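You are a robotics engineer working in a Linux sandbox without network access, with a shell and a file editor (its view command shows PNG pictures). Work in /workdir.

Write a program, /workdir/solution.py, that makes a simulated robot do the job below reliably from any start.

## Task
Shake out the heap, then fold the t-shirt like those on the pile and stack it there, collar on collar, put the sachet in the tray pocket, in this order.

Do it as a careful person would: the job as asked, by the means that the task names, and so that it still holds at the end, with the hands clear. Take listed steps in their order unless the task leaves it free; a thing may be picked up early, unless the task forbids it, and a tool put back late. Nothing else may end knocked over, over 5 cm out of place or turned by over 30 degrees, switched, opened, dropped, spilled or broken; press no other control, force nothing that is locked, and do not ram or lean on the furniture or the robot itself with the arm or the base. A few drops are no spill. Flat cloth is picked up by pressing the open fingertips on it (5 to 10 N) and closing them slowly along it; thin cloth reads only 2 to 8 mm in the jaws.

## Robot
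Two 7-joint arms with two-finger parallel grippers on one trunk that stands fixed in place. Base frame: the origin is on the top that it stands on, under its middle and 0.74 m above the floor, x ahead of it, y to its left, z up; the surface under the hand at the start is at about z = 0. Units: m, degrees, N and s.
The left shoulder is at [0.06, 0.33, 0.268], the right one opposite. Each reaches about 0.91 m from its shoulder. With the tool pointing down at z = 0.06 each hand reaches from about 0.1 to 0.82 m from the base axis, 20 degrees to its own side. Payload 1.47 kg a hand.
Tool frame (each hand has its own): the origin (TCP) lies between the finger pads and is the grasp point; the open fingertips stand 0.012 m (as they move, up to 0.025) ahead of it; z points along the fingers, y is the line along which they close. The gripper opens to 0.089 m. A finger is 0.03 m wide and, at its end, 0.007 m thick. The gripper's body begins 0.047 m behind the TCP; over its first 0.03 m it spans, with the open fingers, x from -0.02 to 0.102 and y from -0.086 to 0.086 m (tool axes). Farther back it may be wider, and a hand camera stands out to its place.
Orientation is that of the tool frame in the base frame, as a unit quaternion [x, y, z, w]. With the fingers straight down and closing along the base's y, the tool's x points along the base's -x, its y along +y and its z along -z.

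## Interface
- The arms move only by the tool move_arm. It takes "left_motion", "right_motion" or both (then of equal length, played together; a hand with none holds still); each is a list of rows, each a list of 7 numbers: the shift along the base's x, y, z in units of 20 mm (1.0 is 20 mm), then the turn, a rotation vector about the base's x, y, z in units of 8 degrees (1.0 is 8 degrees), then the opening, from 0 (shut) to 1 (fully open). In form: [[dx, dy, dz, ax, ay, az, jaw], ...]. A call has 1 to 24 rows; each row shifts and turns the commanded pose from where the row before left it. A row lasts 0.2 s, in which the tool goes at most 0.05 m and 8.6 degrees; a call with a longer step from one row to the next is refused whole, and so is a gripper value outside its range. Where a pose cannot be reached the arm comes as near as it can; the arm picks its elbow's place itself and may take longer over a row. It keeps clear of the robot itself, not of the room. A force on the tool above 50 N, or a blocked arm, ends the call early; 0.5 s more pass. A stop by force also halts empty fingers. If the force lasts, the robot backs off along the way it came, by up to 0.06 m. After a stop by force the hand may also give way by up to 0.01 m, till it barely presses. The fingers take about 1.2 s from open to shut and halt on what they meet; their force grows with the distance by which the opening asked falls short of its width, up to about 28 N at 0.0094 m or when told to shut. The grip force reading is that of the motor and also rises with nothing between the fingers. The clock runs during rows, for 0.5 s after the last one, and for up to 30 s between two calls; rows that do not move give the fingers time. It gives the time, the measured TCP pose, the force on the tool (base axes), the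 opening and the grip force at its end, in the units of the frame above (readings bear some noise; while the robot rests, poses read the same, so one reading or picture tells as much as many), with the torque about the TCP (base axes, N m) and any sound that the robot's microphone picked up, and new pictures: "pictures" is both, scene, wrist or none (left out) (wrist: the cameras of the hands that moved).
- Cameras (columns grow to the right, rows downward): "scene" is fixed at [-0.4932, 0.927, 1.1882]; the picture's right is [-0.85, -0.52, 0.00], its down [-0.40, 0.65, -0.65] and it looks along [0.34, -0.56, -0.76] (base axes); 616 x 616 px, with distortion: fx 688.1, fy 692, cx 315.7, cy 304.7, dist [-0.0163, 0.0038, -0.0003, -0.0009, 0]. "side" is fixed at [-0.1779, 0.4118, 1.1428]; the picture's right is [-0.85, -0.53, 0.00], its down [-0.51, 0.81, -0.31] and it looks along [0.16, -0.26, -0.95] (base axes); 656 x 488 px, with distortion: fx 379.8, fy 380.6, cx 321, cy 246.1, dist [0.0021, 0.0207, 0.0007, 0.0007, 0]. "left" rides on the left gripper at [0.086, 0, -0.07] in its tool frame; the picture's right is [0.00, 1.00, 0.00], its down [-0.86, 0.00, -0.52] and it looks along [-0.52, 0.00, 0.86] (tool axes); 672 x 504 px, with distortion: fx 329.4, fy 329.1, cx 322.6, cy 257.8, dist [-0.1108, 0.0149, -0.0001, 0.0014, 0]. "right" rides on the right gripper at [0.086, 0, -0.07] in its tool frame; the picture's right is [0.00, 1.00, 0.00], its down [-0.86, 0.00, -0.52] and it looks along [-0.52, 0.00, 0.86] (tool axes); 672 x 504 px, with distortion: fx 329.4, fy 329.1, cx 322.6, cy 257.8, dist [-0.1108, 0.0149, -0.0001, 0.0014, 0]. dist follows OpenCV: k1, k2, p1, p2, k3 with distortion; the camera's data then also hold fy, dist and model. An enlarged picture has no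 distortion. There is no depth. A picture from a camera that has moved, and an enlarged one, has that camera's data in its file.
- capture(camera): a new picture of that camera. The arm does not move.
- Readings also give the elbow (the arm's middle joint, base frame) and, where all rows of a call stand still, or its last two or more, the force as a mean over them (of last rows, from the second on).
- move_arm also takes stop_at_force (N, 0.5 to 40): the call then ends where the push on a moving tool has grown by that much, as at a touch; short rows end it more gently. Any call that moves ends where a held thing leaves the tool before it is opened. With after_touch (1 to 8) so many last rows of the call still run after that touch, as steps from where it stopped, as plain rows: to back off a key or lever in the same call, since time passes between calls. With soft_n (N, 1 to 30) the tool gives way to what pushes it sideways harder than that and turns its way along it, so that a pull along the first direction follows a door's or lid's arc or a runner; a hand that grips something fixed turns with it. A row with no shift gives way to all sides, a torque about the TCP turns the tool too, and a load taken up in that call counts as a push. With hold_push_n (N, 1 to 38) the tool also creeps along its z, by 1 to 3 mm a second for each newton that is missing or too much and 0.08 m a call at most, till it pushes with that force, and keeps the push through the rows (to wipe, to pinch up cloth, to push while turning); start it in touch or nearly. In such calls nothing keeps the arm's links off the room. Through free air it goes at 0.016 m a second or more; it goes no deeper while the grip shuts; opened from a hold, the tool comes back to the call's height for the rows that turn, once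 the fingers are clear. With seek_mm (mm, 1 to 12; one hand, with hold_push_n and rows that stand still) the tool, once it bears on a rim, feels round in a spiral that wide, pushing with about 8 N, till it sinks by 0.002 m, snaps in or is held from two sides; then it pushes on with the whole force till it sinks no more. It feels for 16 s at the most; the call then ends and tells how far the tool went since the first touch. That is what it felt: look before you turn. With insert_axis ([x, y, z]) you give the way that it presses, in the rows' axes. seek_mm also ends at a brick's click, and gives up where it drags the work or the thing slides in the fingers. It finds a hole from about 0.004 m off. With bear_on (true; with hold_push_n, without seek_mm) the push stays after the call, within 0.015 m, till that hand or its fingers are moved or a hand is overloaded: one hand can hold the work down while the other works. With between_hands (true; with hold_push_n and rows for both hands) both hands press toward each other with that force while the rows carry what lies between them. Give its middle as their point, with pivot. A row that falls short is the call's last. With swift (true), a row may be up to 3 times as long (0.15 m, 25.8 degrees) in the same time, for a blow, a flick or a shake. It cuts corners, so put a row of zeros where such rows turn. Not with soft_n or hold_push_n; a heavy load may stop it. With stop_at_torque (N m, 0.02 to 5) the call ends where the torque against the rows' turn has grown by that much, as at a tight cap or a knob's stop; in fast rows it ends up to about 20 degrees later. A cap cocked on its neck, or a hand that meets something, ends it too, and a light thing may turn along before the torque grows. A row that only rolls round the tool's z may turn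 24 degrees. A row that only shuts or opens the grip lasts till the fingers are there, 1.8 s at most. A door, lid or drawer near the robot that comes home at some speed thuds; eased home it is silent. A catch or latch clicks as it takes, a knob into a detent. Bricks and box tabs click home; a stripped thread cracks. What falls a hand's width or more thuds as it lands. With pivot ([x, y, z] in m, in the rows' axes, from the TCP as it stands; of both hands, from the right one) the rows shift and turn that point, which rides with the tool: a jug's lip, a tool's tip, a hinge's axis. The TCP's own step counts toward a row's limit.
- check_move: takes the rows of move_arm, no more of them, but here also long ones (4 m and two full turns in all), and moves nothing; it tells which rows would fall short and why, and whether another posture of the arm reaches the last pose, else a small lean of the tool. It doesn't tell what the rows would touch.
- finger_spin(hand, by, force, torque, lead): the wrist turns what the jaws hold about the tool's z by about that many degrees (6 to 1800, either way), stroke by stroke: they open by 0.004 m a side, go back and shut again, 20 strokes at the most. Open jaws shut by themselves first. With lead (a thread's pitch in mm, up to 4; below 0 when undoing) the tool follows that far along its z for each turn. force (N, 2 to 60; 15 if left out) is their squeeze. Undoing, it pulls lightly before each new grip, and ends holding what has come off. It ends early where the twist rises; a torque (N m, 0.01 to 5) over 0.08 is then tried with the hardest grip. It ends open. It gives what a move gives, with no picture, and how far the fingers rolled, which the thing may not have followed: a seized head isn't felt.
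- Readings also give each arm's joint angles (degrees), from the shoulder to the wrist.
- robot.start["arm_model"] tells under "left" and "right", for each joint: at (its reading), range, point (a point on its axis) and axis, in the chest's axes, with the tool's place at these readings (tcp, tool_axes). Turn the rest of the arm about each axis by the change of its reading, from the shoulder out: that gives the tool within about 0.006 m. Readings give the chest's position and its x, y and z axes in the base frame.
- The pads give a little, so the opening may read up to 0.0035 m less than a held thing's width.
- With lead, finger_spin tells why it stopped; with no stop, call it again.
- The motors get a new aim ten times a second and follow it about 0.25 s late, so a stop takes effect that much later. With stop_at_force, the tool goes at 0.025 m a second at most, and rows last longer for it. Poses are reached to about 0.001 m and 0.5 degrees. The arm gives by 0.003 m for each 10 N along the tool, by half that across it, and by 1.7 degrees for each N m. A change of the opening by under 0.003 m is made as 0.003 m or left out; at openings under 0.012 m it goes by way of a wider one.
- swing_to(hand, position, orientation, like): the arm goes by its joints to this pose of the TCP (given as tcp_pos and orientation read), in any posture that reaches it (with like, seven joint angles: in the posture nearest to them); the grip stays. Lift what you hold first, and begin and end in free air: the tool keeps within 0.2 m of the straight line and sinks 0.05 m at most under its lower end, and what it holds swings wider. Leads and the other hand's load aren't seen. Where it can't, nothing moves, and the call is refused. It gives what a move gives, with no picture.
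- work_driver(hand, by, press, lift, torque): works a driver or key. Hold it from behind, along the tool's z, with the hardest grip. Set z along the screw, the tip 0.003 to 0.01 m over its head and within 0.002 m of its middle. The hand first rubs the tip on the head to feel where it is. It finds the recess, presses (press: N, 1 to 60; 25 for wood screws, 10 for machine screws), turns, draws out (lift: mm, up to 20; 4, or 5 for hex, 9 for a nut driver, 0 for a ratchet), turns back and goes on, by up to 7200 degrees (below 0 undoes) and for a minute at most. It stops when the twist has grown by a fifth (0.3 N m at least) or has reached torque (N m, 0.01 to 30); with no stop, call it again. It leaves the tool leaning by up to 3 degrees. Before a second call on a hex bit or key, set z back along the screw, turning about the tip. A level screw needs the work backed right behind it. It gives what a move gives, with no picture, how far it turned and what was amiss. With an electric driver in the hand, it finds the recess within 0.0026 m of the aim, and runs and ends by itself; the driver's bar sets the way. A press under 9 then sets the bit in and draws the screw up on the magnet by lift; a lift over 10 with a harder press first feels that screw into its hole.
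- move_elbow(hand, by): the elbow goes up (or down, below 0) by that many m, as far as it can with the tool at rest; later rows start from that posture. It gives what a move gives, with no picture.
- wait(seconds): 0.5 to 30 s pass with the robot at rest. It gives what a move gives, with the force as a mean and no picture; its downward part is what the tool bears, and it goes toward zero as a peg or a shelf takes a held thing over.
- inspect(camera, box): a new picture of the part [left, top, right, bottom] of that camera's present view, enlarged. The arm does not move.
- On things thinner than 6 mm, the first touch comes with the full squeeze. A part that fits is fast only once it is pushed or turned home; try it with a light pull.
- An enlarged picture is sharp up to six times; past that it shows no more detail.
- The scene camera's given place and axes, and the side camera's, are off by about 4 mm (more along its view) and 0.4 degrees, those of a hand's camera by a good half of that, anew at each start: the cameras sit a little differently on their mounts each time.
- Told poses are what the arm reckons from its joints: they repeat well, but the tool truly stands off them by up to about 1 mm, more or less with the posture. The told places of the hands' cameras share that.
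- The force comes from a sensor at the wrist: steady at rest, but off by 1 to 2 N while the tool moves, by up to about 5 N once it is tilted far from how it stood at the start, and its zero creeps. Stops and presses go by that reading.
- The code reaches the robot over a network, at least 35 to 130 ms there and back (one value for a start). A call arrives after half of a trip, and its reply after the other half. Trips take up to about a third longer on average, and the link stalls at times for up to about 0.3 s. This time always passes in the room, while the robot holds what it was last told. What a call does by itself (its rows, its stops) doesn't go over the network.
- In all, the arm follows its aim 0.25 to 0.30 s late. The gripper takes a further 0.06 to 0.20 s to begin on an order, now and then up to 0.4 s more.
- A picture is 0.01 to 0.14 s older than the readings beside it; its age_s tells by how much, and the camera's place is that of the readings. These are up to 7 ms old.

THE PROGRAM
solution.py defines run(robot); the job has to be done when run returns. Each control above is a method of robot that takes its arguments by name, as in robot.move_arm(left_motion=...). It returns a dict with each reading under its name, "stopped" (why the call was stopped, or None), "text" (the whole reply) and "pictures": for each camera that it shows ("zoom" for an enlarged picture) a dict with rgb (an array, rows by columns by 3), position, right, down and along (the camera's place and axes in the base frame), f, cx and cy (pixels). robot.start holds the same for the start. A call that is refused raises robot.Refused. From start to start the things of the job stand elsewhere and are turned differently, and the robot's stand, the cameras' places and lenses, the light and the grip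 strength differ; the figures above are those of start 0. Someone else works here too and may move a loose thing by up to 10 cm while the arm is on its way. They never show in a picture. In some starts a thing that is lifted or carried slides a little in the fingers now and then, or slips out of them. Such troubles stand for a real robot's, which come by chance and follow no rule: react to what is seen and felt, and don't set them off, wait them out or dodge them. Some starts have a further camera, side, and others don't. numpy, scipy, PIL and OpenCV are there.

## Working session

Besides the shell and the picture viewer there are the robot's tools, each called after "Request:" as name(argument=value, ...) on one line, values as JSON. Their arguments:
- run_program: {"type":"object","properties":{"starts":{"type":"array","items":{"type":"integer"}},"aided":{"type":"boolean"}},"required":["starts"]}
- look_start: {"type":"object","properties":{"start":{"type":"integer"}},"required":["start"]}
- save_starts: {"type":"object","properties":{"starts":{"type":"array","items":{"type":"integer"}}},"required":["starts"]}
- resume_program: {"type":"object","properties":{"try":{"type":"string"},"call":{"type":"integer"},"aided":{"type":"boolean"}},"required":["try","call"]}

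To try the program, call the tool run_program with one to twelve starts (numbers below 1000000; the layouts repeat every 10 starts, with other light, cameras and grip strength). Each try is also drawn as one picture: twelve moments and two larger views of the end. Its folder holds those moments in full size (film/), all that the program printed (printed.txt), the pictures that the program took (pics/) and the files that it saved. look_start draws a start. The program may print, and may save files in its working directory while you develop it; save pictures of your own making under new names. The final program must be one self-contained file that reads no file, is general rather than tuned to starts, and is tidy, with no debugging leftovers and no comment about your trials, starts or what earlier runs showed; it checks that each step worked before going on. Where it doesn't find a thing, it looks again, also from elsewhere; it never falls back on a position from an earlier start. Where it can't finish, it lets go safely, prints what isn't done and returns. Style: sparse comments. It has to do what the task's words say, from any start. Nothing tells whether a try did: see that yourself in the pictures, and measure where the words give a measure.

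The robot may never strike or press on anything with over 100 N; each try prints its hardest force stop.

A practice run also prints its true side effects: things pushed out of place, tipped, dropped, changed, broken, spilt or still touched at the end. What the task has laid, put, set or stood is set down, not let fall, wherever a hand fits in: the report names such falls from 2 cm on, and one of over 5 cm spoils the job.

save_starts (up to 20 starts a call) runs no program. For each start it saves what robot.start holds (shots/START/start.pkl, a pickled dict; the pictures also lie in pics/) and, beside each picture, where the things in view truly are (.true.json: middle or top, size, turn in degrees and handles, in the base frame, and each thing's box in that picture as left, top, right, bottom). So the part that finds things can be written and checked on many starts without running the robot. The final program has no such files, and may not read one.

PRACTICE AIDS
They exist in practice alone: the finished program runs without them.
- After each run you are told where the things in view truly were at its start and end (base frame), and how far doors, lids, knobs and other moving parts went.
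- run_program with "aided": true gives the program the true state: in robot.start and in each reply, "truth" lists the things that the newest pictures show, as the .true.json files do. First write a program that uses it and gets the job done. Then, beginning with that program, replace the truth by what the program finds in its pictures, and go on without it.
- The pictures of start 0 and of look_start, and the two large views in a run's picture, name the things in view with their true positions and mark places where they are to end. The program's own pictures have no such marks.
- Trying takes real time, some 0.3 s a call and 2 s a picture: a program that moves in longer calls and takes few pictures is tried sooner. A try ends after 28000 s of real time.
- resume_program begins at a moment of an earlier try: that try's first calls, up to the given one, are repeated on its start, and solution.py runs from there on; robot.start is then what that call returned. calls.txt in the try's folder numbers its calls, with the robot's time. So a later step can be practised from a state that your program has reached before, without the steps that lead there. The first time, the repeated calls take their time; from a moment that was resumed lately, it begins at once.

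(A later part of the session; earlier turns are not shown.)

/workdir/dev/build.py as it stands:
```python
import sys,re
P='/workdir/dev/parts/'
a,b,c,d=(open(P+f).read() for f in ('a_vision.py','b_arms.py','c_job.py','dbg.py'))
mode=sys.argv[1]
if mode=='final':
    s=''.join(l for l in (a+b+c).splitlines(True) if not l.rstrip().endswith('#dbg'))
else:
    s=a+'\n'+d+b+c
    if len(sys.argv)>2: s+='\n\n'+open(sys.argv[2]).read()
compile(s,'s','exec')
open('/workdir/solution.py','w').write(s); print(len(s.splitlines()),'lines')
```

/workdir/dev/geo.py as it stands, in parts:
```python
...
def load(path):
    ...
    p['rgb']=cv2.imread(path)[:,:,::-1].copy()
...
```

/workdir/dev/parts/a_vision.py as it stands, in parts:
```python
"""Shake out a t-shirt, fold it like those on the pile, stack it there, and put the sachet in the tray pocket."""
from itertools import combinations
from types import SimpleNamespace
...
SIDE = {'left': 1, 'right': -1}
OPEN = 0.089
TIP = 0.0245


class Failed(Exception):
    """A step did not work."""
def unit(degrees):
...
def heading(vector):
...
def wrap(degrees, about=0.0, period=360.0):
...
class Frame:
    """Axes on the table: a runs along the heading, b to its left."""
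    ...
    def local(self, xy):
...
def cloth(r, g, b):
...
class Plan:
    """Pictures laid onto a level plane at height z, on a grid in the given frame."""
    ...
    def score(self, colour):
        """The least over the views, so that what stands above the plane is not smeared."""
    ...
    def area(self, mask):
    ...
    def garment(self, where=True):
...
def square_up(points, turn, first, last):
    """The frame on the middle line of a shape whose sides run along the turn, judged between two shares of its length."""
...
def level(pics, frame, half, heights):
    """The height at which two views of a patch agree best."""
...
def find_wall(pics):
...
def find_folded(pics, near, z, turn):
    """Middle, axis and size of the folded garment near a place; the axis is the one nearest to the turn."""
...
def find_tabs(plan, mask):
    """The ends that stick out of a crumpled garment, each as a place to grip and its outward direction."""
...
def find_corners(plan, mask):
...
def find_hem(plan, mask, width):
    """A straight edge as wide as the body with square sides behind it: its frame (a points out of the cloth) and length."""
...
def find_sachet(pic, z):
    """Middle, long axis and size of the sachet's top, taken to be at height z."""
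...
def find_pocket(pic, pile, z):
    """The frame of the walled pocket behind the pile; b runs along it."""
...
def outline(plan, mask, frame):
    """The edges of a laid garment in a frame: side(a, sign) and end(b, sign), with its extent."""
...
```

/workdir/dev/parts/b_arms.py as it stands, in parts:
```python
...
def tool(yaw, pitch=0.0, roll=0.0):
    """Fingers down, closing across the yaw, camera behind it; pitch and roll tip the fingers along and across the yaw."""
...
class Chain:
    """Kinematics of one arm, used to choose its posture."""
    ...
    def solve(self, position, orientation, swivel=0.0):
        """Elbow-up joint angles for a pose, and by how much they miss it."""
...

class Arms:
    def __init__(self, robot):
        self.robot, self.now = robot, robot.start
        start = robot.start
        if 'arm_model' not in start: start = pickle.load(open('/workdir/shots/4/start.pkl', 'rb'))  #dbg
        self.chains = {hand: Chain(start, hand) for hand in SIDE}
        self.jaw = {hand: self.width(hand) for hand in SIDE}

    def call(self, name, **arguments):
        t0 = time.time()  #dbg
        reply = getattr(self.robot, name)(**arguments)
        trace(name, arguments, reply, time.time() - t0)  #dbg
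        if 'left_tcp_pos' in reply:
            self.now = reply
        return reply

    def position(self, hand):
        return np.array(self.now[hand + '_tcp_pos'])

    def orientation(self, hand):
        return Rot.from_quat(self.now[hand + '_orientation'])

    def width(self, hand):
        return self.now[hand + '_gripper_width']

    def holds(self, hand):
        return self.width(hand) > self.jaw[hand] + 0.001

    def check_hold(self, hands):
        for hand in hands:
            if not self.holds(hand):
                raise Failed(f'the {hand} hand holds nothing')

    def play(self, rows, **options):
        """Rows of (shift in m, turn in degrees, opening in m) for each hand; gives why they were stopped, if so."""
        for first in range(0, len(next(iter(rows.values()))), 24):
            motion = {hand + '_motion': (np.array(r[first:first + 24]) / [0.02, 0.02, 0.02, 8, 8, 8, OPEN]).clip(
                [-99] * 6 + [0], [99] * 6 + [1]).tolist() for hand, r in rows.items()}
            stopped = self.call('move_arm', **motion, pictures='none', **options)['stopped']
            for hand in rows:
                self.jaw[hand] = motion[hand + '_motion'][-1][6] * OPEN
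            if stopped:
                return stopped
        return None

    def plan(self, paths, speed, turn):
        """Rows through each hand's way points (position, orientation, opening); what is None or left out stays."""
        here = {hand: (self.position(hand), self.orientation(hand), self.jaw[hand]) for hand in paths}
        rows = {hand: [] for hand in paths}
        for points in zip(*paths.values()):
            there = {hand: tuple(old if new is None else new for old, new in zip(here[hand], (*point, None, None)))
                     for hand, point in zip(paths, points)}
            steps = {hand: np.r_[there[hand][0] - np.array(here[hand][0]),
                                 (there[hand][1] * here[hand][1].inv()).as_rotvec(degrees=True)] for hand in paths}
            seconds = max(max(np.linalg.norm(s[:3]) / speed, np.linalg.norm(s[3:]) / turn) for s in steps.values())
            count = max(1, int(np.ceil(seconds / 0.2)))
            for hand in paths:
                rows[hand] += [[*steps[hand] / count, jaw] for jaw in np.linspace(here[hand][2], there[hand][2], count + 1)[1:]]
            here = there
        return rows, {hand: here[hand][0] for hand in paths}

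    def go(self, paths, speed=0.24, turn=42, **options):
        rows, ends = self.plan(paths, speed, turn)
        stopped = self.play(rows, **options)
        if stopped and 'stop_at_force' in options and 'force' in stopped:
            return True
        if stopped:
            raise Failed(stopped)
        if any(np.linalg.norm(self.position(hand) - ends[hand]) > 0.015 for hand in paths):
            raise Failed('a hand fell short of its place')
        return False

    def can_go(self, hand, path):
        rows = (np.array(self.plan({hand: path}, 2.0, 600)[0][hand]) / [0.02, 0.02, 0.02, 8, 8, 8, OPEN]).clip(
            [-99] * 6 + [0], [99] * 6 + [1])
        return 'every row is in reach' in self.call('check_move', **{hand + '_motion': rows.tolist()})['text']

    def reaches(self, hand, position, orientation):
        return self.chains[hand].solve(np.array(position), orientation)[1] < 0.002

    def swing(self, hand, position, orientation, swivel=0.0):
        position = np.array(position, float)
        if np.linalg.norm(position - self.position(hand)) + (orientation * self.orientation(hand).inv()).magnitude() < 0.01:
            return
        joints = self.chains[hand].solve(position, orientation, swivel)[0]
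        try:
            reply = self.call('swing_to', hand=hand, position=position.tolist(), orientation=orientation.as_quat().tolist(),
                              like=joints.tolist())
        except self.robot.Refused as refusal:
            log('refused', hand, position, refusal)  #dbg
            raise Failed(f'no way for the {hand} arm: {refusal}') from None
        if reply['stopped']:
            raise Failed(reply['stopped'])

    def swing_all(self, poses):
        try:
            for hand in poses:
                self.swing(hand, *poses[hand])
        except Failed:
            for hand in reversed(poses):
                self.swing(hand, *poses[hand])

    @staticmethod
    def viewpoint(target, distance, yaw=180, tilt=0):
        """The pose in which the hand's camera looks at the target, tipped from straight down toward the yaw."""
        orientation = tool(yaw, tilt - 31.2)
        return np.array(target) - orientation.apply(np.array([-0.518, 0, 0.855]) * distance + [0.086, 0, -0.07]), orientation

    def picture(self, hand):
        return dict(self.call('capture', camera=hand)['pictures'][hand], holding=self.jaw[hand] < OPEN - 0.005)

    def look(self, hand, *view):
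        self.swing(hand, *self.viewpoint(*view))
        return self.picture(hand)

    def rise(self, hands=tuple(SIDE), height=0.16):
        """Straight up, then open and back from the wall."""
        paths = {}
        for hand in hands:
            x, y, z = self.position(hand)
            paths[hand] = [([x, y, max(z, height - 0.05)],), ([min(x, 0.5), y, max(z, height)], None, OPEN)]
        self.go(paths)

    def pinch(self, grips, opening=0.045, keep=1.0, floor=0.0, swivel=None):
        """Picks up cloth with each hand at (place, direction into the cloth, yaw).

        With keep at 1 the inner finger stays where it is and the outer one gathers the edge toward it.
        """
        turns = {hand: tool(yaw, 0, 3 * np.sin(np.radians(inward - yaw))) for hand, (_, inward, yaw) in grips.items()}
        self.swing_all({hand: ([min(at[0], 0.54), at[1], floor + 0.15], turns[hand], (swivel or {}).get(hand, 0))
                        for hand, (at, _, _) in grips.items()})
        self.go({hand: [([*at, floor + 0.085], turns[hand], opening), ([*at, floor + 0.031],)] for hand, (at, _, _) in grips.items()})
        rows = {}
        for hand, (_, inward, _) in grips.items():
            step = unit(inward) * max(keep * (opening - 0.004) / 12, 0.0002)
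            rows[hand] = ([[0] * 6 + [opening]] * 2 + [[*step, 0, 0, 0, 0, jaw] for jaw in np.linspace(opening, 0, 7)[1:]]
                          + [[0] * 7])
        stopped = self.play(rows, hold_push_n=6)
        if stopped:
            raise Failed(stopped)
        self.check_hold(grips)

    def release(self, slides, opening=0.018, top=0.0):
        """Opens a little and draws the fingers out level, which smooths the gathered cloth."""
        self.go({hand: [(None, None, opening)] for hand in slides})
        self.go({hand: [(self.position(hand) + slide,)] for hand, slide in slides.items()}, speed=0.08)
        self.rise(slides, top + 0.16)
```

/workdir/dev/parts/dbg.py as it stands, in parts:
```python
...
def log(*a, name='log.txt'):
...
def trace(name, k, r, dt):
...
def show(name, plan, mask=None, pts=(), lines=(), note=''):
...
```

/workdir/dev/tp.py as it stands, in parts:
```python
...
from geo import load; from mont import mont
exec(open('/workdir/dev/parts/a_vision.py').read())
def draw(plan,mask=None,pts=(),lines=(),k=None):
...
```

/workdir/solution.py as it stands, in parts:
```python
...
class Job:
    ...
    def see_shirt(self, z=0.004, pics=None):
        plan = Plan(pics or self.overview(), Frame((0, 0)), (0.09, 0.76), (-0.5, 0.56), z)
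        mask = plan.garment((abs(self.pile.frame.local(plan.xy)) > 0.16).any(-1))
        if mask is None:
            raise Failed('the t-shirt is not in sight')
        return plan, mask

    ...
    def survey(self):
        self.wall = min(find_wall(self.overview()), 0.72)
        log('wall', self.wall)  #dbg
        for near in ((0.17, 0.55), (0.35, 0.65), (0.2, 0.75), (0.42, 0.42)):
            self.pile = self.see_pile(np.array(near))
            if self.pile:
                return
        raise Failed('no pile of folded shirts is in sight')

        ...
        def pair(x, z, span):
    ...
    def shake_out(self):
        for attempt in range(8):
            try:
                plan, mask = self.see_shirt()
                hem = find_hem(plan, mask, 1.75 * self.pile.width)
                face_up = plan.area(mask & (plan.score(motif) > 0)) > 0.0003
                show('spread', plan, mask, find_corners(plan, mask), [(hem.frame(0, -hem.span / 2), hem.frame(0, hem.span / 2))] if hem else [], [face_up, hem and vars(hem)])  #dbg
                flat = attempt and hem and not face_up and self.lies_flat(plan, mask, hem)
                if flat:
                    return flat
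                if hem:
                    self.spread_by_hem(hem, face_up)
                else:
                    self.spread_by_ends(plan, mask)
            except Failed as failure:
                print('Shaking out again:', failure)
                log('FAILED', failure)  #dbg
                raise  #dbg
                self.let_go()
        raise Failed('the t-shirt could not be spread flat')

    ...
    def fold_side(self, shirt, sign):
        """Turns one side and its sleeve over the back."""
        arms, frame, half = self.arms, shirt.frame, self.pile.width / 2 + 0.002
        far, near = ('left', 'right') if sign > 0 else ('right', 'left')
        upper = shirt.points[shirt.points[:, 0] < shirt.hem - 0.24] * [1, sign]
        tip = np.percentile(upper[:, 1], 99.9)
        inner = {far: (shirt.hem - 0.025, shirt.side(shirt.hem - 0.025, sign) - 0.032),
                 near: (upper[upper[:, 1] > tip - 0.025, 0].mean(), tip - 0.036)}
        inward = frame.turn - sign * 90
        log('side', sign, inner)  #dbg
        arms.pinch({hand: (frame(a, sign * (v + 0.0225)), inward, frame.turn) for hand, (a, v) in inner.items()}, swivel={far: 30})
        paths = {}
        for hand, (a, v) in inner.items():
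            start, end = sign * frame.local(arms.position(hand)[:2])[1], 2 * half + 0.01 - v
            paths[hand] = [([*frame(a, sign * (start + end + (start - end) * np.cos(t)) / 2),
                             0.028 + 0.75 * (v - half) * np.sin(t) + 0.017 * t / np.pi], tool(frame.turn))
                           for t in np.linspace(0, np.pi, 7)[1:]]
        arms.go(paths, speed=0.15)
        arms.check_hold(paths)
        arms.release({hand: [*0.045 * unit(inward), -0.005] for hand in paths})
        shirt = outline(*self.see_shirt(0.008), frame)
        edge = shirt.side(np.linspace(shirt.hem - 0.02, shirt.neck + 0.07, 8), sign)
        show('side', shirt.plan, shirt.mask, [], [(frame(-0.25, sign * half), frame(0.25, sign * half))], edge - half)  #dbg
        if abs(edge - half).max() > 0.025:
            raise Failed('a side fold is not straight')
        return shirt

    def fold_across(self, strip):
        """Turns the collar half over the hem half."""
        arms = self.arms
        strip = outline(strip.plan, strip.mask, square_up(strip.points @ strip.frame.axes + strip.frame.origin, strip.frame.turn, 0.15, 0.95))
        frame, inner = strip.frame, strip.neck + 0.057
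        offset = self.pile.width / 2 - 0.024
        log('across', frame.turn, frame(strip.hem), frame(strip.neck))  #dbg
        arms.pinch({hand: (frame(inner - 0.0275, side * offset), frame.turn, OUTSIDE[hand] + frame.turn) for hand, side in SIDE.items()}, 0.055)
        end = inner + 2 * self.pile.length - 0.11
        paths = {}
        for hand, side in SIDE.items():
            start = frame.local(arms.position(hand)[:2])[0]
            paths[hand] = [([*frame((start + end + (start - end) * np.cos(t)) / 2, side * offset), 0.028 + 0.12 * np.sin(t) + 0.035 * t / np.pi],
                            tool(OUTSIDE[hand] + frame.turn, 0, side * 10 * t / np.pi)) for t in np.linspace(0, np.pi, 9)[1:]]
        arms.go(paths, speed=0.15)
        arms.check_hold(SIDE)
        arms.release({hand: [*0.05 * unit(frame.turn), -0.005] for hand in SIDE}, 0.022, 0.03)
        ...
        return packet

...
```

```bash
cd /workdir && cp -r dev/parts dev/parts_v1 && python - <<'E'
s=open('dev/parts/b_arms.py').read()
head=s[:s.index('class Arms:')]
new='''class Arms:
    def __init__(self, robot):
        self.robot, self.now, self.wall = robot, robot.start, np.inf
        start = robot.start
        if 'arm_model' not in start: start = pickle.load(open('/workdir/shots/4/start.pkl', 'rb'))  #dbg
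        self.chains = {hand: Chain(start, hand) for hand in SIDE}
        self.jaw = {hand: self.width(hand) for hand in SIDE}

    def call(self, name, **arguments):
        t0 = time.time()  #dbg
        try:
            reply = getattr(self.robot, name)(**arguments)
        except self.robot.Refused as refusal:
            log('refused', name, arguments.get('hand'), arguments.get('position'), str(refusal)[:150])  #dbg
            raise Failed(str(refusal)) from None
        trace(name, arguments, reply, time.time() - t0)  #dbg
        if 'left_tcp_pos' in reply:
            self.now = reply
        return reply

    def position(self, hand):
        return np.array(self.now[hand + '_tcp_pos'])

    def orientation(self, hand):
        return Rot.from_quat(self.now[hand + '_orientation'])

    def width(self, hand):
        return self.now[hand + '_gripper_width']

    def polar(self, hand, at, yaw=None):
        """Bearing and distance of a place from the arm's base, and the wrist's twist for a yaw there (0 to 360)."""
        if yaw is None:
            yaw = heading(-self.orientation(hand).apply([1, 0, 0]))
        offset = at[:2] - self.chains[hand].points[0, :2]
        return np.array([heading(offset), np.linalg.norm(offset), (yaw - heading(offset)) % 360])

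    def holds(self, hand):
        return self.width(hand) > self.jaw[hand] + 0.001 and self.now[hand + '_grip_force'] > 4

    def check_hold(self, hands):
        for hand in hands:
            if not self.holds(hand):
                raise Failed(f'the {hand} hand holds nothing')

    def off_wall(self, position, orientation, jaw):
        """The position, drawn back as far as the gripper needs to clear the wall."""
        half = 0.066 + 0.24 * jaw
        body = [[x, side * y, z] for x, y, z in ((0.106, 0.025, -0.08), (0.02, half, -0.06), (-0.02, half, -0.06), (-0.06, 0, -0.15))
                for side in (1, -1)]
        return np.array([min(position[0], self.wall - 0.004 - orientation.apply(body)[:, 0].max()), *position[1:]])

    @staticmethod
    def motion(rows):
        rows = np.array(rows) / [0.02, 0.02, 0.02, 8, 8, 8, OPEN]
        rows[:, 6] = rows[:, 6].clip(0, 1)
        return rows.tolist()

    def play(self, rows, **options):
        """Rows of (shift in m, turn in degrees, opening in m) for each hand; tells whether an asked-for touch ended them."""
        for first in range(0, len(next(iter(rows.values()))), 24):
            motions = {hand + '_motion': self.motion(r[first:first + 24]) for hand, r in rows.items()}
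            stopped = self.call('move_arm', **motions, pictures='none', **options)['stopped']
            self.jaw.update({hand: motions[hand + '_motion'][-1][6] * OPEN for hand in rows})
            if stopped and 'as was asked' in stopped:
                return True
            if stopped:
                raise Failed(stopped)
        return False

    def plan(self, paths, speed, turn):
        """Rows through each hand's way points (position, orientation, opening); what is None or left out stays."""
        here = {hand: (self.position(hand), self.orientation(hand), self.jaw[hand]) for hand in paths}
        rows = {hand: [] for hand in paths}
        for points in zip(*paths.values()):
            there, steps = {}, {}
            for hand, point in zip(paths, points):
                position, orientation, jaw = (old if new is None else new for old, new in zip(here[hand], (*point, None, None)))
                position = self.off_wall(position, orientation, max(jaw, here[hand][2]))
                there[hand] = position, orientation, jaw
                steps[hand] = np.r_[position - here[hand][0], (orientation * here[hand][1].inv()).as_rotvec(degrees=True)]
            seconds = max(max(np.linalg.norm(s[:3]) / speed, np.linalg.norm(s[3:]) / turn) for s in steps.values())
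            count = max(1, int(np.ceil(seconds / 0.2)))
            for hand in paths:
                rows[hand] += [[*steps[hand] / count, jaw] for jaw in np.linspace(here[hand][2], there[hand][2], count + 1)[1:]]
            here = there
        return rows, {hand: here[hand][0] for hand in paths}

    def go(self, paths, speed=0.24, **options):
        rows, ends = self.plan(paths, speed, 42)
        touched = self.play(rows, **options)
        if not touched and any(np.linalg.norm(self.position(hand) - ends[hand]) > 0.015 for hand in paths):
            raise Failed('a hand fell short of its place')
        return touched

    def can_go(self, hand, path):
        rows = self.motion(self.plan({hand: path}, 2.0, 600)[0][hand])
        return 'every row is in reach' in self.call('check_move', **{hand + '_motion': rows})['text']

    def reaches(self, hand, position, orientation):
        return self.chains[hand].solve(np.array(position), orientation)[1] < 0.002

    def stands(self, hand, position, orientation, swivel=0.0):
        return np.linalg.norm(position - self.position(hand)) + 0.1 * (orientation * self.orientation(hand).inv()).magnitude() < 0.006

    def swing(self, hand, position, orientation, swivel=0.0):
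        if self.stands(hand, position, orientation):
            return
        joints = self.chains[hand].solve(np.array(position), orientation, swivel)[0]
        reply = self.call('swing_to', hand=hand, position=[float(x) for x in position], orientation=orientation.as_quat().tolist(),
                          like=joints.tolist())
        if reply['stopped']:
            raise Failed(reply['stopped'])

    def park(self, hand):
        self.swing(hand, [0.33, 0.3 * SIDE[hand] + 0.05, 0.27], tool(OUTSIDE[hand]))

    def place(self, poses):
        """Swings the hands to their poses; where one is in the other's way, it makes room first."""
        for hand in poses:
            try:
                self.swing(hand, *poses[hand])
            except Failed:
                self.park(OTHER[hand])
                self.swing(hand, *poses[hand])
        for hand in poses:
            self.swing(hand, *poses[hand])

    @staticmethod
    def viewpoint(target, distance, yaw=180, tilt=0):
        """The pose in which the hand's camera looks at the target, tipped from straight down toward the yaw."""
        orientation = tool(yaw, tilt - 31.2)
        return np.array(target) - orientation.apply(np.array([-0.518, 0, 0.855]) * distance + [0.086, 0, -0.07]), orientation

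    def picture(self, hand):
        return dict(self.call('capture', camera=hand)['pictures'][hand], holding=self.jaw[hand] < OPEN - 0.005)

    def look(self, hand, *view):
        self.place({hand: self.viewpoint(*view)})
        return self.picture(hand)

    def rise(self, hands, floor=0.0):
        """Straight up, then open and back from the wall."""
        paths = {}
        for hand in hands:
            x, y, z = self.position(hand)
            paths[hand] = [([x, y, max(z, floor + 0.11)],), ([min(x, 0.5), y, max(z, floor + 0.16)], None, OPEN)]
        self.go(paths)

    def pinch(self, grips, opening=0.045, keep=1.0, floor=0.0, swivel=None):
        """Picks up cloth with each hand at (place, direction into the cloth, yaw).

        With keep at 1 the inner finger stays where it is and the outer one gathers the edge toward it.
        """
        turns = {hand: tool(yaw, 0, 3 * np.sin(np.radians(inward - yaw))) for hand, (_, inward, yaw) in grips.items()}
        self.place({hand: ([min(at[0], 0.54), at[1], floor + 0.15], turns[hand], (swivel or {}).get(hand, 0))
                    for hand, (at, _, _) in grips.items()})
        for deeper in (0, 0.01):
            paths, rows = {}, {}
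            for hand, (at, inward, _) in grips.items():
                at, step = at + deeper * unit(inward), unit(inward) * max(keep * (opening - 0.004) / 12, 0.0002)
                paths[hand] = [([*at, floor + 0.085], turns[hand], opening), ([*at, floor + 0.031],)]
                rows[hand] = ([[0] * 6 + [opening]] * 2 + [[*step, 0, 0, 0, 0, jaw] for jaw in np.linspace(opening, 0, 7)[1:]]
                              + [[0] * 7])
            self.go(paths)
            self.play(rows, hold_push_n=6)
            grips = {hand: grips[hand] for hand in grips if not self.holds(hand)}
            if not grips:
                return
        raise Failed('the cloth was not picked up')

    def release(self, slides, gap, floor=0.0):
        """Opens a little and draws the fingers out level, which smooths the gathered cloth."""
        self.go({hand: [(None, None, self.width(hand) + gap)] for hand in slides})
        self.go({hand: [(self.position(hand) + slide,)] for hand, slide in slides.items()}, speed=0.08)
        self.rise(slides, floor)
'''
open('dev/parts/b_arms.py','w').write(head+new)
s=open('dev/parts/a_vision.py').read()
s=s.replace("""OPEN = 0.089
TIP = 0.0245
""","""OTHER = {'left': 'right', 'right': 'left'}
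OUTSIDE = {'left': 270, 'right': 90}
OPEN = 0.089
""")
open('dev/parts/a_vision.py','w').write(s)
E
cat > dev/parts/c_job.py <<'E'


# ---------------------------------------------------------------- the job

MIDDLE = 0.03
CLEARING = np.array([0.42, MIDDLE])


def nearer_hand(at):
    return 'left' if at[1] > 0 else 'right'


class Job:
    def __init__(self, robot):
        self.arms = Arms(robot)
        self.pile = None
        self.shaken = False

    def overview(self):
        self.arms.place({hand: self.arms.viewpoint([0.34, MIDDLE + 0.13 * side, 0], 0.52) for hand, side in SIDE.items()})
        return [self.arms.picture(hand) for hand in SIDE]

    def see_shirt(self, z=0.004, pics=None):
        plan = Plan(pics or self.overview(), Frame((0, 0)), (0.07, 0.76), (-0.5, 0.56), z)
        mask = plan.garment((abs(self.pile.frame.local(plan.xy)) > 0.16).any(-1))
        if mask is None:
            raise Failed('the t-shirt is not in sight')
        return plan, mask

    def see_pile(self, near):
        for _ in range(3):
            pics = [self.arms.look('left', [*near, 0.04], 0.38, 180, 8)]
            pile = find_folded(pics, near, 0.04, 0)
            if pile is None:
                return None
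            near, off = pile.frame.origin, np.linalg.norm(pile.frame.origin - near)
            if off < 0.04:
                break
        pics.append(self.arms.look('left', [*near, 0.04], 0.36, 180, 35))
        z = level(pics, pile.frame, (0.09, 0.07), np.arange(0.01, 0.13, 0.002))
        pile = find_folded(pics[:1], near, z - 0.006, 0)
        show('pile', pile.plan, pile.mask, [pile.frame(0)], [(pile.frame(-0.1), pile.frame(0.1))], vars(pile))  #dbg
        pile.z = z + 0.006
        return pile if pile.fill > 0.85 else None

    def survey(self):
        self.arms.wall = min(find_wall(self.overview()), 0.72)
        log('wall', self.arms.wall)  #dbg
        for near in ((0.17, 0.55), (0.35, 0.65), (0.2, 0.75), (0.42, 0.42)):
            self.pile = self.see_pile(np.array(near))
            if self.pile:
                return
        raise Failed('no pile of folded shirts is in sight')

    def floor(self, at, margin=0.0):
        """The height of what lies at a place, or within the margin of it."""
        a, b = self.pile.frame.local(at[:2])
        if abs(a) < self.pile.length / 2 + margin and abs(b) < self.pile.width / 2 + margin:
            return self.pile.z
        return 0.008 if -0.21 - margin < a < 0.14 + margin and abs(b) < 0.125 + margin else 0.0

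    def carry(self, hand, to, yaw=None, pitch=0.0):
        """Takes a held thing round the arm's base to above a place, low over what lies between."""
        arms = self.arms
        here = arms.position(hand)
        first, last = arms.polar(hand, here), arms.polar(hand, to, yaw)
        if yaw is None:
            last[2] = first[2]
        path = []
        for share in np.linspace(0, 1, 2 + int(np.linalg.norm(to - here[:2]) / 0.04)):
            bearing, distance, twist = first + share * (last - first)
            at = arms.chains[hand].points[0, :2] + distance * unit(bearing)
            path.append(([*at, max(self.floor(at, 0.09) + 0.052, here[2] * (1 - share))], tool(bearing + twist, pitch)))
        arms.go({hand: path}, speed=0.2)

    def set_down(self, hand, floor):
        """Lowers what the hand holds until it rests on something; gives the hand's height over the floor."""
        arms = self.arms
        x, y, z = arms.position(hand)
        arms.go({hand: [([x, y, min(z, floor + 0.052)],)]}, speed=0.1)
        arms.go({hand: [([x, y, floor + 0.015],)]}, speed=0.012, stop_at_force=2.5)
        return arms.position(hand)[2] - floor

    def let_go(self):
        """Sets down what is held, in the clear middle of the table, and lifts the hands."""
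        arms = self.arms
        held = [hand for hand in SIDE if arms.holds(hand)]
        try:
            if len(held) == 2:
                arms.go({hand: [([*arms.position(hand)[:2], 0.045],)] for hand in held})
            elif held:
                self.open_up([OTHER[held[0]]])
                arms.park(OTHER[held[0]])
                self.carry(held[0], CLEARING)
                self.set_down(held[0], 0)
        except Failed as failure:
            print('Letting go where the hands are:', failure)
        self.open_up(SIDE)

    def open_up(self, hands):
        arms = self.arms
        arms.go({hand: [(None, None, max(arms.jaw[hand], arms.width(hand) + 0.02))] for hand in hands})
        arms.rise(hands, max(self.floor(arms.position(hand), 0.15) for hand in hands) if self.pile else 0)

    # ------------------------------------------------------------ shaking out

    def lift_and_shake(self, yaws):
        """Hangs the gripped shirt between the hands, shakes it, and gives the hands' distance when it is taut."""
        arms = self.arms
        left, right = arms.position('left')[:2], arms.position('right')[:2]
        span, turn = np.linalg.norm(left - right), wrap(heading(left - right), 90)
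        paths = {hand: [] for hand in SIDE}
        for hand, side in SIDE.items():
            bearing, _, twist = arms.polar(hand, arms.position(hand))
            for share, height in ((0.1, 0.1), (0.4, 0.22), (0.7, 0.3), (0.9, 0.37), (1, 0.5)):
                middle = (1 - share) * (left + right) / 2 + share * np.array([0.26, MIDDLE])
                at = middle + side * span / 2 * unit(turn + share * (90 - turn))
                paths[hand].append(([*at, height], tool((1 - share) * (bearing + twist) + share * yaws[hand])))
        arms.go(paths)
        arms.check_hold(SIDE)

        def stretch():
            self.sweep(yaws, 0.62, [(0.26, 0.5)], speed=0.05, stop_at_force=3)
            return arms.position('left')[1] - arms.position('right')[1]

        self.sweep(yaws, stretch() - 0.04, [(0.26, 0.5)])
        arms.play({hand: [[0, 0, dz, 0, 0, 0, 0] for dz in (-0.09, 0.09) * 2] for hand in SIDE}, swift=True)
        self.shaken = True
        return stretch() - 0.012

    def sweep(self, yaws, span, path, **options):
        """Moves both hands side by side through places (x, z)."""
        self.arms.go({hand: [([x, MIDDLE + side * span / 2, z], tool(yaws[hand])) for x, z in path]
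                      for hand, side in SIDE.items()}, **options)
        self.arms.check_hold(SIDE)

    def spread_by_ends(self, plan, mask, hem):
        """Spreads the shirt from two ends that stick out; tells whether it shows two that the hands can take."""
        arms = self.arms
        if plan.area(mask) < 0.05:
            x, y = plan.xy[mask].mean(0)
            plan, mask = self.see_shirt(0.012, [arms.look(nearer_hand((x, y)), [min(x, 0.36), max(y - 0.03, -0.28), 0], 0.5)])
            tabs = sorted(find_tabs(plan, mask), key=lambda tab: -tab.size)[:3]
            pairs = sorted(permutations(tabs, 2), key=lambda pair: pair[1].at[1] - pair[0].at[1])
        else:
            # What trailed last hung lowest and is a true corner; its neighbours lie a hem's length from it.
            tabs = find_tabs(plan, mask)
            corner = min(tabs, default=None, key=lambda tab: np.linalg.norm(tab.at - hem.frame(0, hem.span / 2)) if hem else tab.at[0])
            pairs = [pair for pair in permutations(tabs, 2) if any(tab is corner for tab in pair)
                     and not (hem and all(hem.frame.local(tab.at)[0] > -0.06 for tab in pair))]
            pairs.sort(key=lambda pair: abs(np.linalg.norm(pair[0].at - pair[1].at) - 1.7 * self.pile.width)
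                       + 0.01 * max(arms.polar(hand, tab.at)[1] for hand, tab in zip(SIDE, pair)))
        for left, right in pairs:
            if np.linalg.norm(left.at - right.at) > 0.14 and left.at[1] > right.at[1] - 0.1 and all(
                    0.23 < arms.polar(hand, tab.at)[1] < 0.715 for hand, tab in zip(SIDE, (left, right))):
                break
        else:
            return False
        show('ends', plan, mask, [t.at for t in tabs], [(t.at - 0.0225 * unit(t.out), t.at + 0.0225 * unit(t.out)) for t in (left, right)], [vars(left), vars(right)])  #dbg
        yaw = wrap(right.out + 90, 180, 180)
        arms.pinch({'right': (right.at, right.out + 180, max(yaw, 190) if right.at[1] < -0.3 else yaw),
                    'left': (left.at, left.out + 180, wrap(left.out + 90, 200, 180))}, keep=0)
        yaws, end = {'left': 180, 'right': 180}, arms.wall - 0.145
        span = self.lift_and_shake(yaws)
        log('span', span)  #dbg
        self.sweep(yaws, span, [(end - 0.435, 0.47), (end - 0.395, 0.41), (end - 0.285, 0.29), (end - 0.035, 0.055), (end, 0.036)])
        self.open_up(SIDE)
        return True

    def spread_by_hem(self, hem, turn):
        """Lifts the shirt by its hem and lays it on its chest, so fast that the sleeves have no time to droop under it."""
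        arms = self.arms
        flip = np.sign(np.cos(np.radians(hem.frame.turn - turn)))
        grips, yaws = {}, {}
        for hand, side in SIDE.items():
            at = hem.frame(-0.012, flip * side * (hem.span / 2 - 0.018))
            twist = OUTSIDE[hand] + turn - arms.polar(hand, at)[0]
            yaws[hand] = OUTSIDE[hand if 12 < twist < 348 else OTHER[hand]]
            grips[hand] = at, hem.frame.turn + 180, yaws[hand] + turn
        arms.pinch(grips, keep=0)
        span, end = self.lift_and_shake(yaws), arms.wall - 0.137
        log('span', span)  #dbg
        self.sweep(yaws, span, [(0.15, 0.47)])
        self.sweep(yaws, span, [(0.27, 0.40), (0.39, 0.32), (end - 0.095, 0.21), (end - 0.05, 0.08)], speed=0.745, swift=True)
        self.sweep(yaws, span, [(end, 0.036)])
        arms.release({hand: [0.042, 0, -0.004] for hand in SIDE}, 0.012)

    def drag_out(self, plan, mask):
        """Draws the shirt out by one end, toward the middle of the table."""
        ends = [(tab, hand) for tab in find_tabs(plan, mask) for hand in SIDE if 0.24 < self.arms.polar(hand, tab.at)[1] < 0.68]
        if not ends:
            raise Failed('the t-shirt is out of reach')
        tab, hand = min(ends, key=lambda end: self.arms.polar(end[1], end[0].at)[1] - 50 * end[0].size)
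        self.arms.park(OTHER[hand])
        self.arms.pinch({hand: (tab.at, tab.out + 180, wrap(tab.out + 90, self.arms.polar(hand, tab.at)[0] + 180, 180))}, keep=0)
        self.carry(hand, CLEARING)
        self.arms.go({hand: [([0.34, MIDDLE, 0.25],), ([0.25, MIDDLE, 0.47],), ([0.27, MIDDLE, 0.3],), ([0.54, MIDDLE, 0.045],)]})
        self.open_up([hand])

    def lies_flat(self, plan, mask, hem, sleeves_out):
        """The shirt's outline, if it lies spread in the middle with the hem away from the robot."""
        if abs(wrap(hem.frame.turn)) > 12:
            return None
        flat = outline(plan, mask, square_up(plan.xy[mask], hem.frame.turn, 0.55, 0.95))
        sides = np.array([flat.side(flat.hem - np.arange(0.02, 0.24, 0.01), sign) for sign in (1, -1)])
        shoulders = [flat.end(sign * 0.12, -1) - flat.neck for sign in (1, -1)]
        sleeves = [flat.side(flat.hem - np.arange(0.25, 0.38, 0.01), sign).max() for sign in (1, -1)]
        x, y = flat.frame(flat.hem)
        log('flat', dict(turn=flat.frame.turn, mid=flat.frame(flat.hem), length=flat.hem - flat.neck, lo=sides.min(1), hi=sides.max(1), shoulders=shoulders, sleeves=sleeves, area=plan.area(mask)))  #dbg
        good = (flat.hem - flat.neck > 1.86 * self.pile.length and np.ptp(sides) < 0.025 and max(shoulders) < 0.065
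                and 0.06 < self.arms.wall - x < 0.14 and abs(y - MIDDLE) < 0.06
                and min(sleeves) > (1.4 if sleeves_out else 1.1) * sides.mean())
        return flat if good else None

    def shake_out(self):
        lays, stuck = 0, False
        for _ in range(14):
            plan, mask = self.see_shirt()
            hem = find_hem(plan, mask, 1.75 * self.pile.width)
            face_up = plan.area(mask & (plan.score(motif) > 0)) > 0.0003
            show('spread', plan, mask, find_corners(plan, mask), [(hem.frame(0, -hem.span / 2), hem.frame(0, hem.span / 2))] if hem else [], [face_up, hem and vars(hem)])  #dbg
            flat = self.shaken and hem and not face_up and self.lies_flat(plan, mask, hem, lays < 3)
            if flat:
                return flat
            turn = hem and wrap(hem.frame.turn + 180 * face_up)
            try:
                if hem and abs(turn) < 105 and lays % 5 < 4 and not stuck:
                    lays += 1
                    self.spread_by_hem(hem, turn)
                    continue
                lays += lays % 5 == 4
                if stuck or not self.spread_by_ends(plan, mask, hem):
                    self.drag_out(plan, mask)
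                stuck = False
            except Failed as failure:
                print('Shaking out again:', failure)
                log('FAILED', failure)  #dbg
                stuck = True
                self.let_go()
        raise Failed('the t-shirt could not be spread flat')

    # ------------------------------------------------------------ folding

    def fold_side(self, shirt, sign):
        """Turns one side and its sleeve over the back."""
        arms, frame, half = self.arms, shirt.frame, self.pile.width / 2 + 0.002
        far, near = ('left', 'right') if sign > 0 else ('right', 'left')
        upper = shirt.points[shirt.points[:, 0] < shirt.hem - 0.24] * [1, sign]
        tip = np.percentile(upper[:, 1], 99.9)
        inner = {far: (shirt.hem - 0.025, shirt.side(shirt.hem - 0.025, sign) - 0.032),
                 near: (upper[upper[:, 1] > tip - 0.025, 0].mean(), tip - 0.036)}
        inward = frame.turn - sign * 90
        log('side', sign, inner)  #dbg
        arms.pinch({hand: (frame(a, sign * (v + 0.0225)), inward, frame.turn) for hand, (a, v) in inner.items()}, swivel={far: 30})
        paths = {}
        for hand, (a, v) in inner.items():
            start, end = sign * frame.local(arms.position(hand)[:2])[1], 2 * half + 0.01 - v
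            paths[hand] = [([*frame(a, sign * (start + end + (start - end) * np.cos(t)) / 2),
                             0.028 + 0.75 * (v - half) * np.sin(t) + 0.017 * t / np.pi], tool(frame.turn))
                           for t in np.linspace(0, np.pi, 7)[1:]]
        arms.go(paths, speed=0.15)
        arms.check_hold(paths)
        log('wads', [arms.width(hand) for hand in paths])  #dbg
        arms.release({hand: [*0.045 * unit(inward), -0.005] for hand in paths}, 0.016)
        shirt = outline(*self.see_shirt(0.008), frame)
        edge = shirt.side(np.linspace(shirt.hem - 0.02, shirt.neck + 0.07, 8), sign)
        show('side', shirt.plan, shirt.mask, [], [(frame(-0.25, sign * half), frame(0.25, sign * half))], edge - half)  #dbg
        if abs(edge - half).max() > 0.025:
            raise Failed('a side fold is not straight')
        return shirt

    def fold_across(self, strip):
        """Turns the collar half over the hem half."""
        arms = self.arms
        strip = outline(strip.plan, strip.mask, square_up(strip.plan.xy[strip.mask], strip.frame.turn, 0.15, 0.95))
        frame, inner = strip.frame, strip.neck + 0.057
        offset = self.pile.width / 2 - 0.024
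        log('across', frame.turn, frame(strip.hem), frame(strip.neck))  #dbg
        arms.pinch({hand: (frame(inner - 0.0275, side * offset), frame.turn, OUTSIDE[hand] + frame.turn)
                    for hand, side in SIDE.items()}, 0.055)
        end = inner + 2 * self.pile.length - 0.11
        paths = {}
        for hand, side in SIDE.items():
            start = frame.local(arms.position(hand)[:2])[0]
            paths[hand] = [([*frame((start + end + (start - end) * np.cos(t)) / 2, side * offset),
                             0.028 + 0.12 * np.sin(t) + 0.035 * t / np.pi], tool(OUTSIDE[hand] + frame.turn, 0, side * 10 * t / np.pi))
                           for t in np.linspace(0, np.pi, 9)[1:]]
        arms.go(paths, speed=0.15)
        arms.check_hold(SIDE)
        log('wads', [arms.width(hand) for hand in paths])  #dbg
        arms.release({hand: [*0.05 * unit(frame.turn), -0.005] for hand in SIDE}, 0.017, 0.03)
        packet = find_folded(self.overview(), frame(strip.hem - 0.1), 0.015, frame.turn)
        show('packet', packet.plan, packet.mask, [packet.frame(0)], [(packet.frame(-0.1), packet.frame(0.1))], vars(packet))  #dbg
        return packet

    # ------------------------------------------------------------ stacking

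    def stack(self, packet):
        """Tows the folded shirt by its fold, like a trailer, round to the pile's front and up onto it."""
        arms, pile = self.arms, self.pile
        trail = 0.165
        arms.park('right')
        arms.pinch({'left': (packet.frame(-packet.length / 2 + 0.0105), packet.frame.turn, packet.frame.turn + 270)}, keep=0.3, floor=0.002)
        start = arms.position('left')[:2] + trail * unit(packet.frame.turn)
        goal = pile.frame(0.325)
        pull = 0.9 * np.linalg.norm(goal - start)
        axle = CubicHermiteSpline([0, 1], [start, goal], [-pull * unit(packet.frame.turn), -pull * unit(pile.frame.turn)])
        path = []
        for t in (1 - np.cos(np.linspace(0, np.pi, 25)[1:])) / 2:
            way = wrap(heading(axle(t, 1)), 150)
            path.append(([*axle(t) + trail * unit(way), 0.04], tool(way + 90)))
        arms.go({'left': path}, speed=0.2)
        arms.check_hold(['left'])
        front = pile.length / 2
        steps = [(front + 0.04, 0.065), (front - 0.01, 0.075), (-front + 0.055, 0.075), (-front + 0.03, 0.055), (-front + 0.025, 0.042)]
        arms.go({'left': [([*pile.frame(a), pile.z + z], tool(pile.frame.turn + 270)) for a, z in steps]}, speed=0.12)
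        arms.check_hold(['left'])
        self.open_up(['left'])
        top = self.see_pile(pile.frame.origin)
        log('stacked', top and (pile.frame.local(top.frame.origin), top.frame.turn - pile.frame.turn, top.z))  #dbg
        self.pile = top or pile

    def put_shirt(self):
        for _ in range(4):
            try:
                shirt = self.shake_out()
                for sign in (-1, 1):
                    shirt = self.fold_side(shirt, sign)
                return self.stack(self.fold_across(shirt))
            except Failed as failure:
                print('Folding again:', failure)
                log('FAILED', failure)  #dbg
                self.let_go()
        raise Failed('the t-shirt could not be folded and stacked')

    # ------------------------------------------------------------ the sachet

    def see_pocket(self):
        """The pocket, and a picture from straight above it."""
        for _ in range(2):
            frame = self.pile.frame
            pic = self.arms.look('left', [*frame(-self.pile.length / 2 - 0.05, 0.02), 0], 0.36, frame.turn)
            pocket = find_pocket(pic, self.pile, 0.026)
            if pocket: show('pocket', pocket.plan, pocket.mask, [pocket.frame(0), pocket.frame(0.039)], [], vars(pocket))  #dbg
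            if pocket and pocket.length > 0.1 and pocket.depth > 0.05:
                return pocket, pic
            self.survey()
        raise Failed('the tray pocket is not in sight')

    def see_sachet(self, near):
        for at in (near, CLEARING, (0.14, -0.12), (0.42, -0.22), (0.14, 0.14), (0.42, 0.35), (0.2, 0.6), (0.42, 0.7)):
            hand = nearer_hand(at)
            pic = self.arms.look(hand, [*at, 0], 0.42, 180, 25 if at[0] < 0.25 else 0)
            sachet = self.spot_sachet(pic)
            if sachet:
                return sachet
        raise Failed('the sachet is not in sight')

    def spot_sachet(self, pic):
        for floor in (self.pile.z, 0.008, 0.0):
            sachet = find_sachet(pic, floor + 0.012)
            if sachet and (self.floor(sachet.at) == floor or floor == 0):
                sachet.floor = floor
                show('sachet', sachet.plan, sachet.mask, [sachet.at], [(sachet.at, sachet.at + 0.035 * unit(sachet.turn))], vars(sachet))  #dbg
                return sachet
        return None

    @staticmethod
    def grip_pose(sachet, across, pitch, back=0.0):
        """The pose whose fingertips flank the sachet just over its floor, or stand back from there along the fingers."""
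        orientation = tool(sachet.turn + across, pitch)
        height = (0.009 if across % 180 else 0.013) + 0.015 * abs(np.sin(np.radians(pitch)))
        return [*sachet.at, sachet.floor + 0.011] - orientation.apply([0, 0, height + back]), orientation

    def reach_for(self, sachet):
        """Brings a hand over the sachet: if it can, the left one, closing along its length as the pocket needs."""
        arms, hand = self.arms, nearer_hand(sachet.at + [0, 0.05])
        ways = [(h, across, pitch) for h in (hand, OTHER[hand]) for pitch in (0, 12, -12, -24) for across in (90, 270, 0, 180)]
        for hand, across, pitch in ways:
            poses = [self.grip_pose(sachet, across, pitch, back) for back in (0.1, 0)]
            if 15 < arms.polar(hand, sachet.at, sachet.turn + across)[2] < 345 and all(arms.reaches(hand, *pose) for pose in poses):
                try:
                    arms.park(OTHER[hand])
                    arms.place({hand: self.grip_pose(sachet, across, pitch, 0.14)})
                    if arms.can_go(hand, poses):
                        return hand, across, pitch
                except Failed:
                    continue
        raise Failed('the sachet is out of reach')

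    def take(self, sachet):
        arms = self.arms
        hand, across, pitch = self.reach_for(sachet)
        log('take', hand, across, pitch)  #dbg
        for back in (0.1, 0.05, 0.05, 0.05):
            arms.go({hand: [self.grip_pose(sachet, across, pitch, back)]})
            seen = self.spot_sachet(arms.picture(hand))
            if not seen or np.linalg.norm(seen.at - sachet.at) > 0.04:
                raise Failed('the sachet has moved')
            seen.turn = wrap(seen.turn, sachet.turn, 180)
            sachet, off = seen, np.linalg.norm(seen.at - sachet.at) + 0.0005 * abs(seen.turn - sachet.turn)
            if back < 0.1 and off < 0.005:
                break
        arms.go({hand: [self.grip_pose(sachet, across, pitch, 0.032)]}, speed=0.1)
        if arms.go({hand: [self.grip_pose(sachet, across, pitch)]}, speed=0.025, stop_at_force=4):
            raise Failed('a finger came down on something')
        size = sachet.length if across % 180 else sachet.width
        arms.go({hand: [(None, None, size - 0.015)]})
        log('grip', arms.width(hand), size)  #dbg
        arms.check_hold([hand])
        return hand, across, pitch

    def lay_in(self, pocket):
        """Sets the sachet in the left hand down in the pocket, as near its middle as the arm reaches well."""
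        arms = self.arms
        b = next((b for b in np.arange(0, pocket.length / 2 - 0.06, 0.01) if arms.polar('left', pocket.frame(0.039, b))[1] > 0.26), 0.05)
        self.carry('left', pocket.frame(0.039, b), pocket.frame.turn)
        arms.check_hold(['left'])
        seen = find_pocket(arms.picture('left'), self.pile, 0.026)
        if seen: show('pocket2', seen.plan, seen.mask, [seen.frame(0), pocket.frame(0)], [], vars(seen))  #dbg
        height = self.set_down('left', 0.008)
        log('height', height)  #dbg
        if height > 0.034:
            raise Failed('the sachet does not sink into the pocket')

    def put_sachet(self):
        near = np.array([0.14, -0.12])
        for _ in range(10):
            try:
                pocket, pic = self.see_pocket()
                sachet = self.spot_sachet(pic) or self.see_sachet(near)
                corners = pocket.frame.local(Frame(sachet.at, sachet.turn)(
                    np.array([1, 1, -1, -1]) * sachet.length / 2, np.array([1, -1, 1, -1]) * sachet.width / 2))
                if (abs(corners - [0.04, 0]) < [0.04, pocket.length / 2]).all():
                    log('in pocket', pocket.frame.local(sachet.at), wrap(sachet.turn - pocket.frame.turn, 90, 180))  #dbg
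                    return
                near = sachet.at
                hand, across, pitch = self.take(sachet)
                if hand == 'left' and across % 180 and pitch == 0:
                    self.lay_in(pocket)
                else:
                    self.carry(hand, CLEARING, pitch=pitch)
                    self.arms.check_hold([hand])
                    log('height', self.set_down(hand, 0))  #dbg
                    self.set_down(hand, 0)
                    near = CLEARING
                self.open_up([hand])
            except Failed as failure:
                print('Taking the sachet again:', failure)
                log('FAILED', failure)  #dbg
                self.let_go()
        raise Failed('the sachet could not be put in the pocket')


def run(robot):
    job = Job(robot)
    steps = [('finding the pile', job.survey), ('folding and stacking the t-shirt', job.put_shirt),
             ('putting the sachet in the pocket', job.put_sachet)]
    for k, (_, step) in enumerate(steps):
        try:
            step()
        except Failed as failure:
            print(f'Not done: {", ".join(name for name, _ in steps[k:])} ({failure}).')
            return
    print('Done.')
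E
sed -i 's/from itertools import combinations/from itertools import combinations, permutations/' dev/parts/a_vision.py
sed -i "/log('height', self.set_down(hand, 0))  #dbg/d" dev/parts/c_job.py
cat > /tmp/x.py <<'E'
def run(robot):
    job = Job(robot)
    job.survey()
    job.put_sachet()
E
python dev/build.py dev /tmp/x.py
```

```text
1039 lines
```

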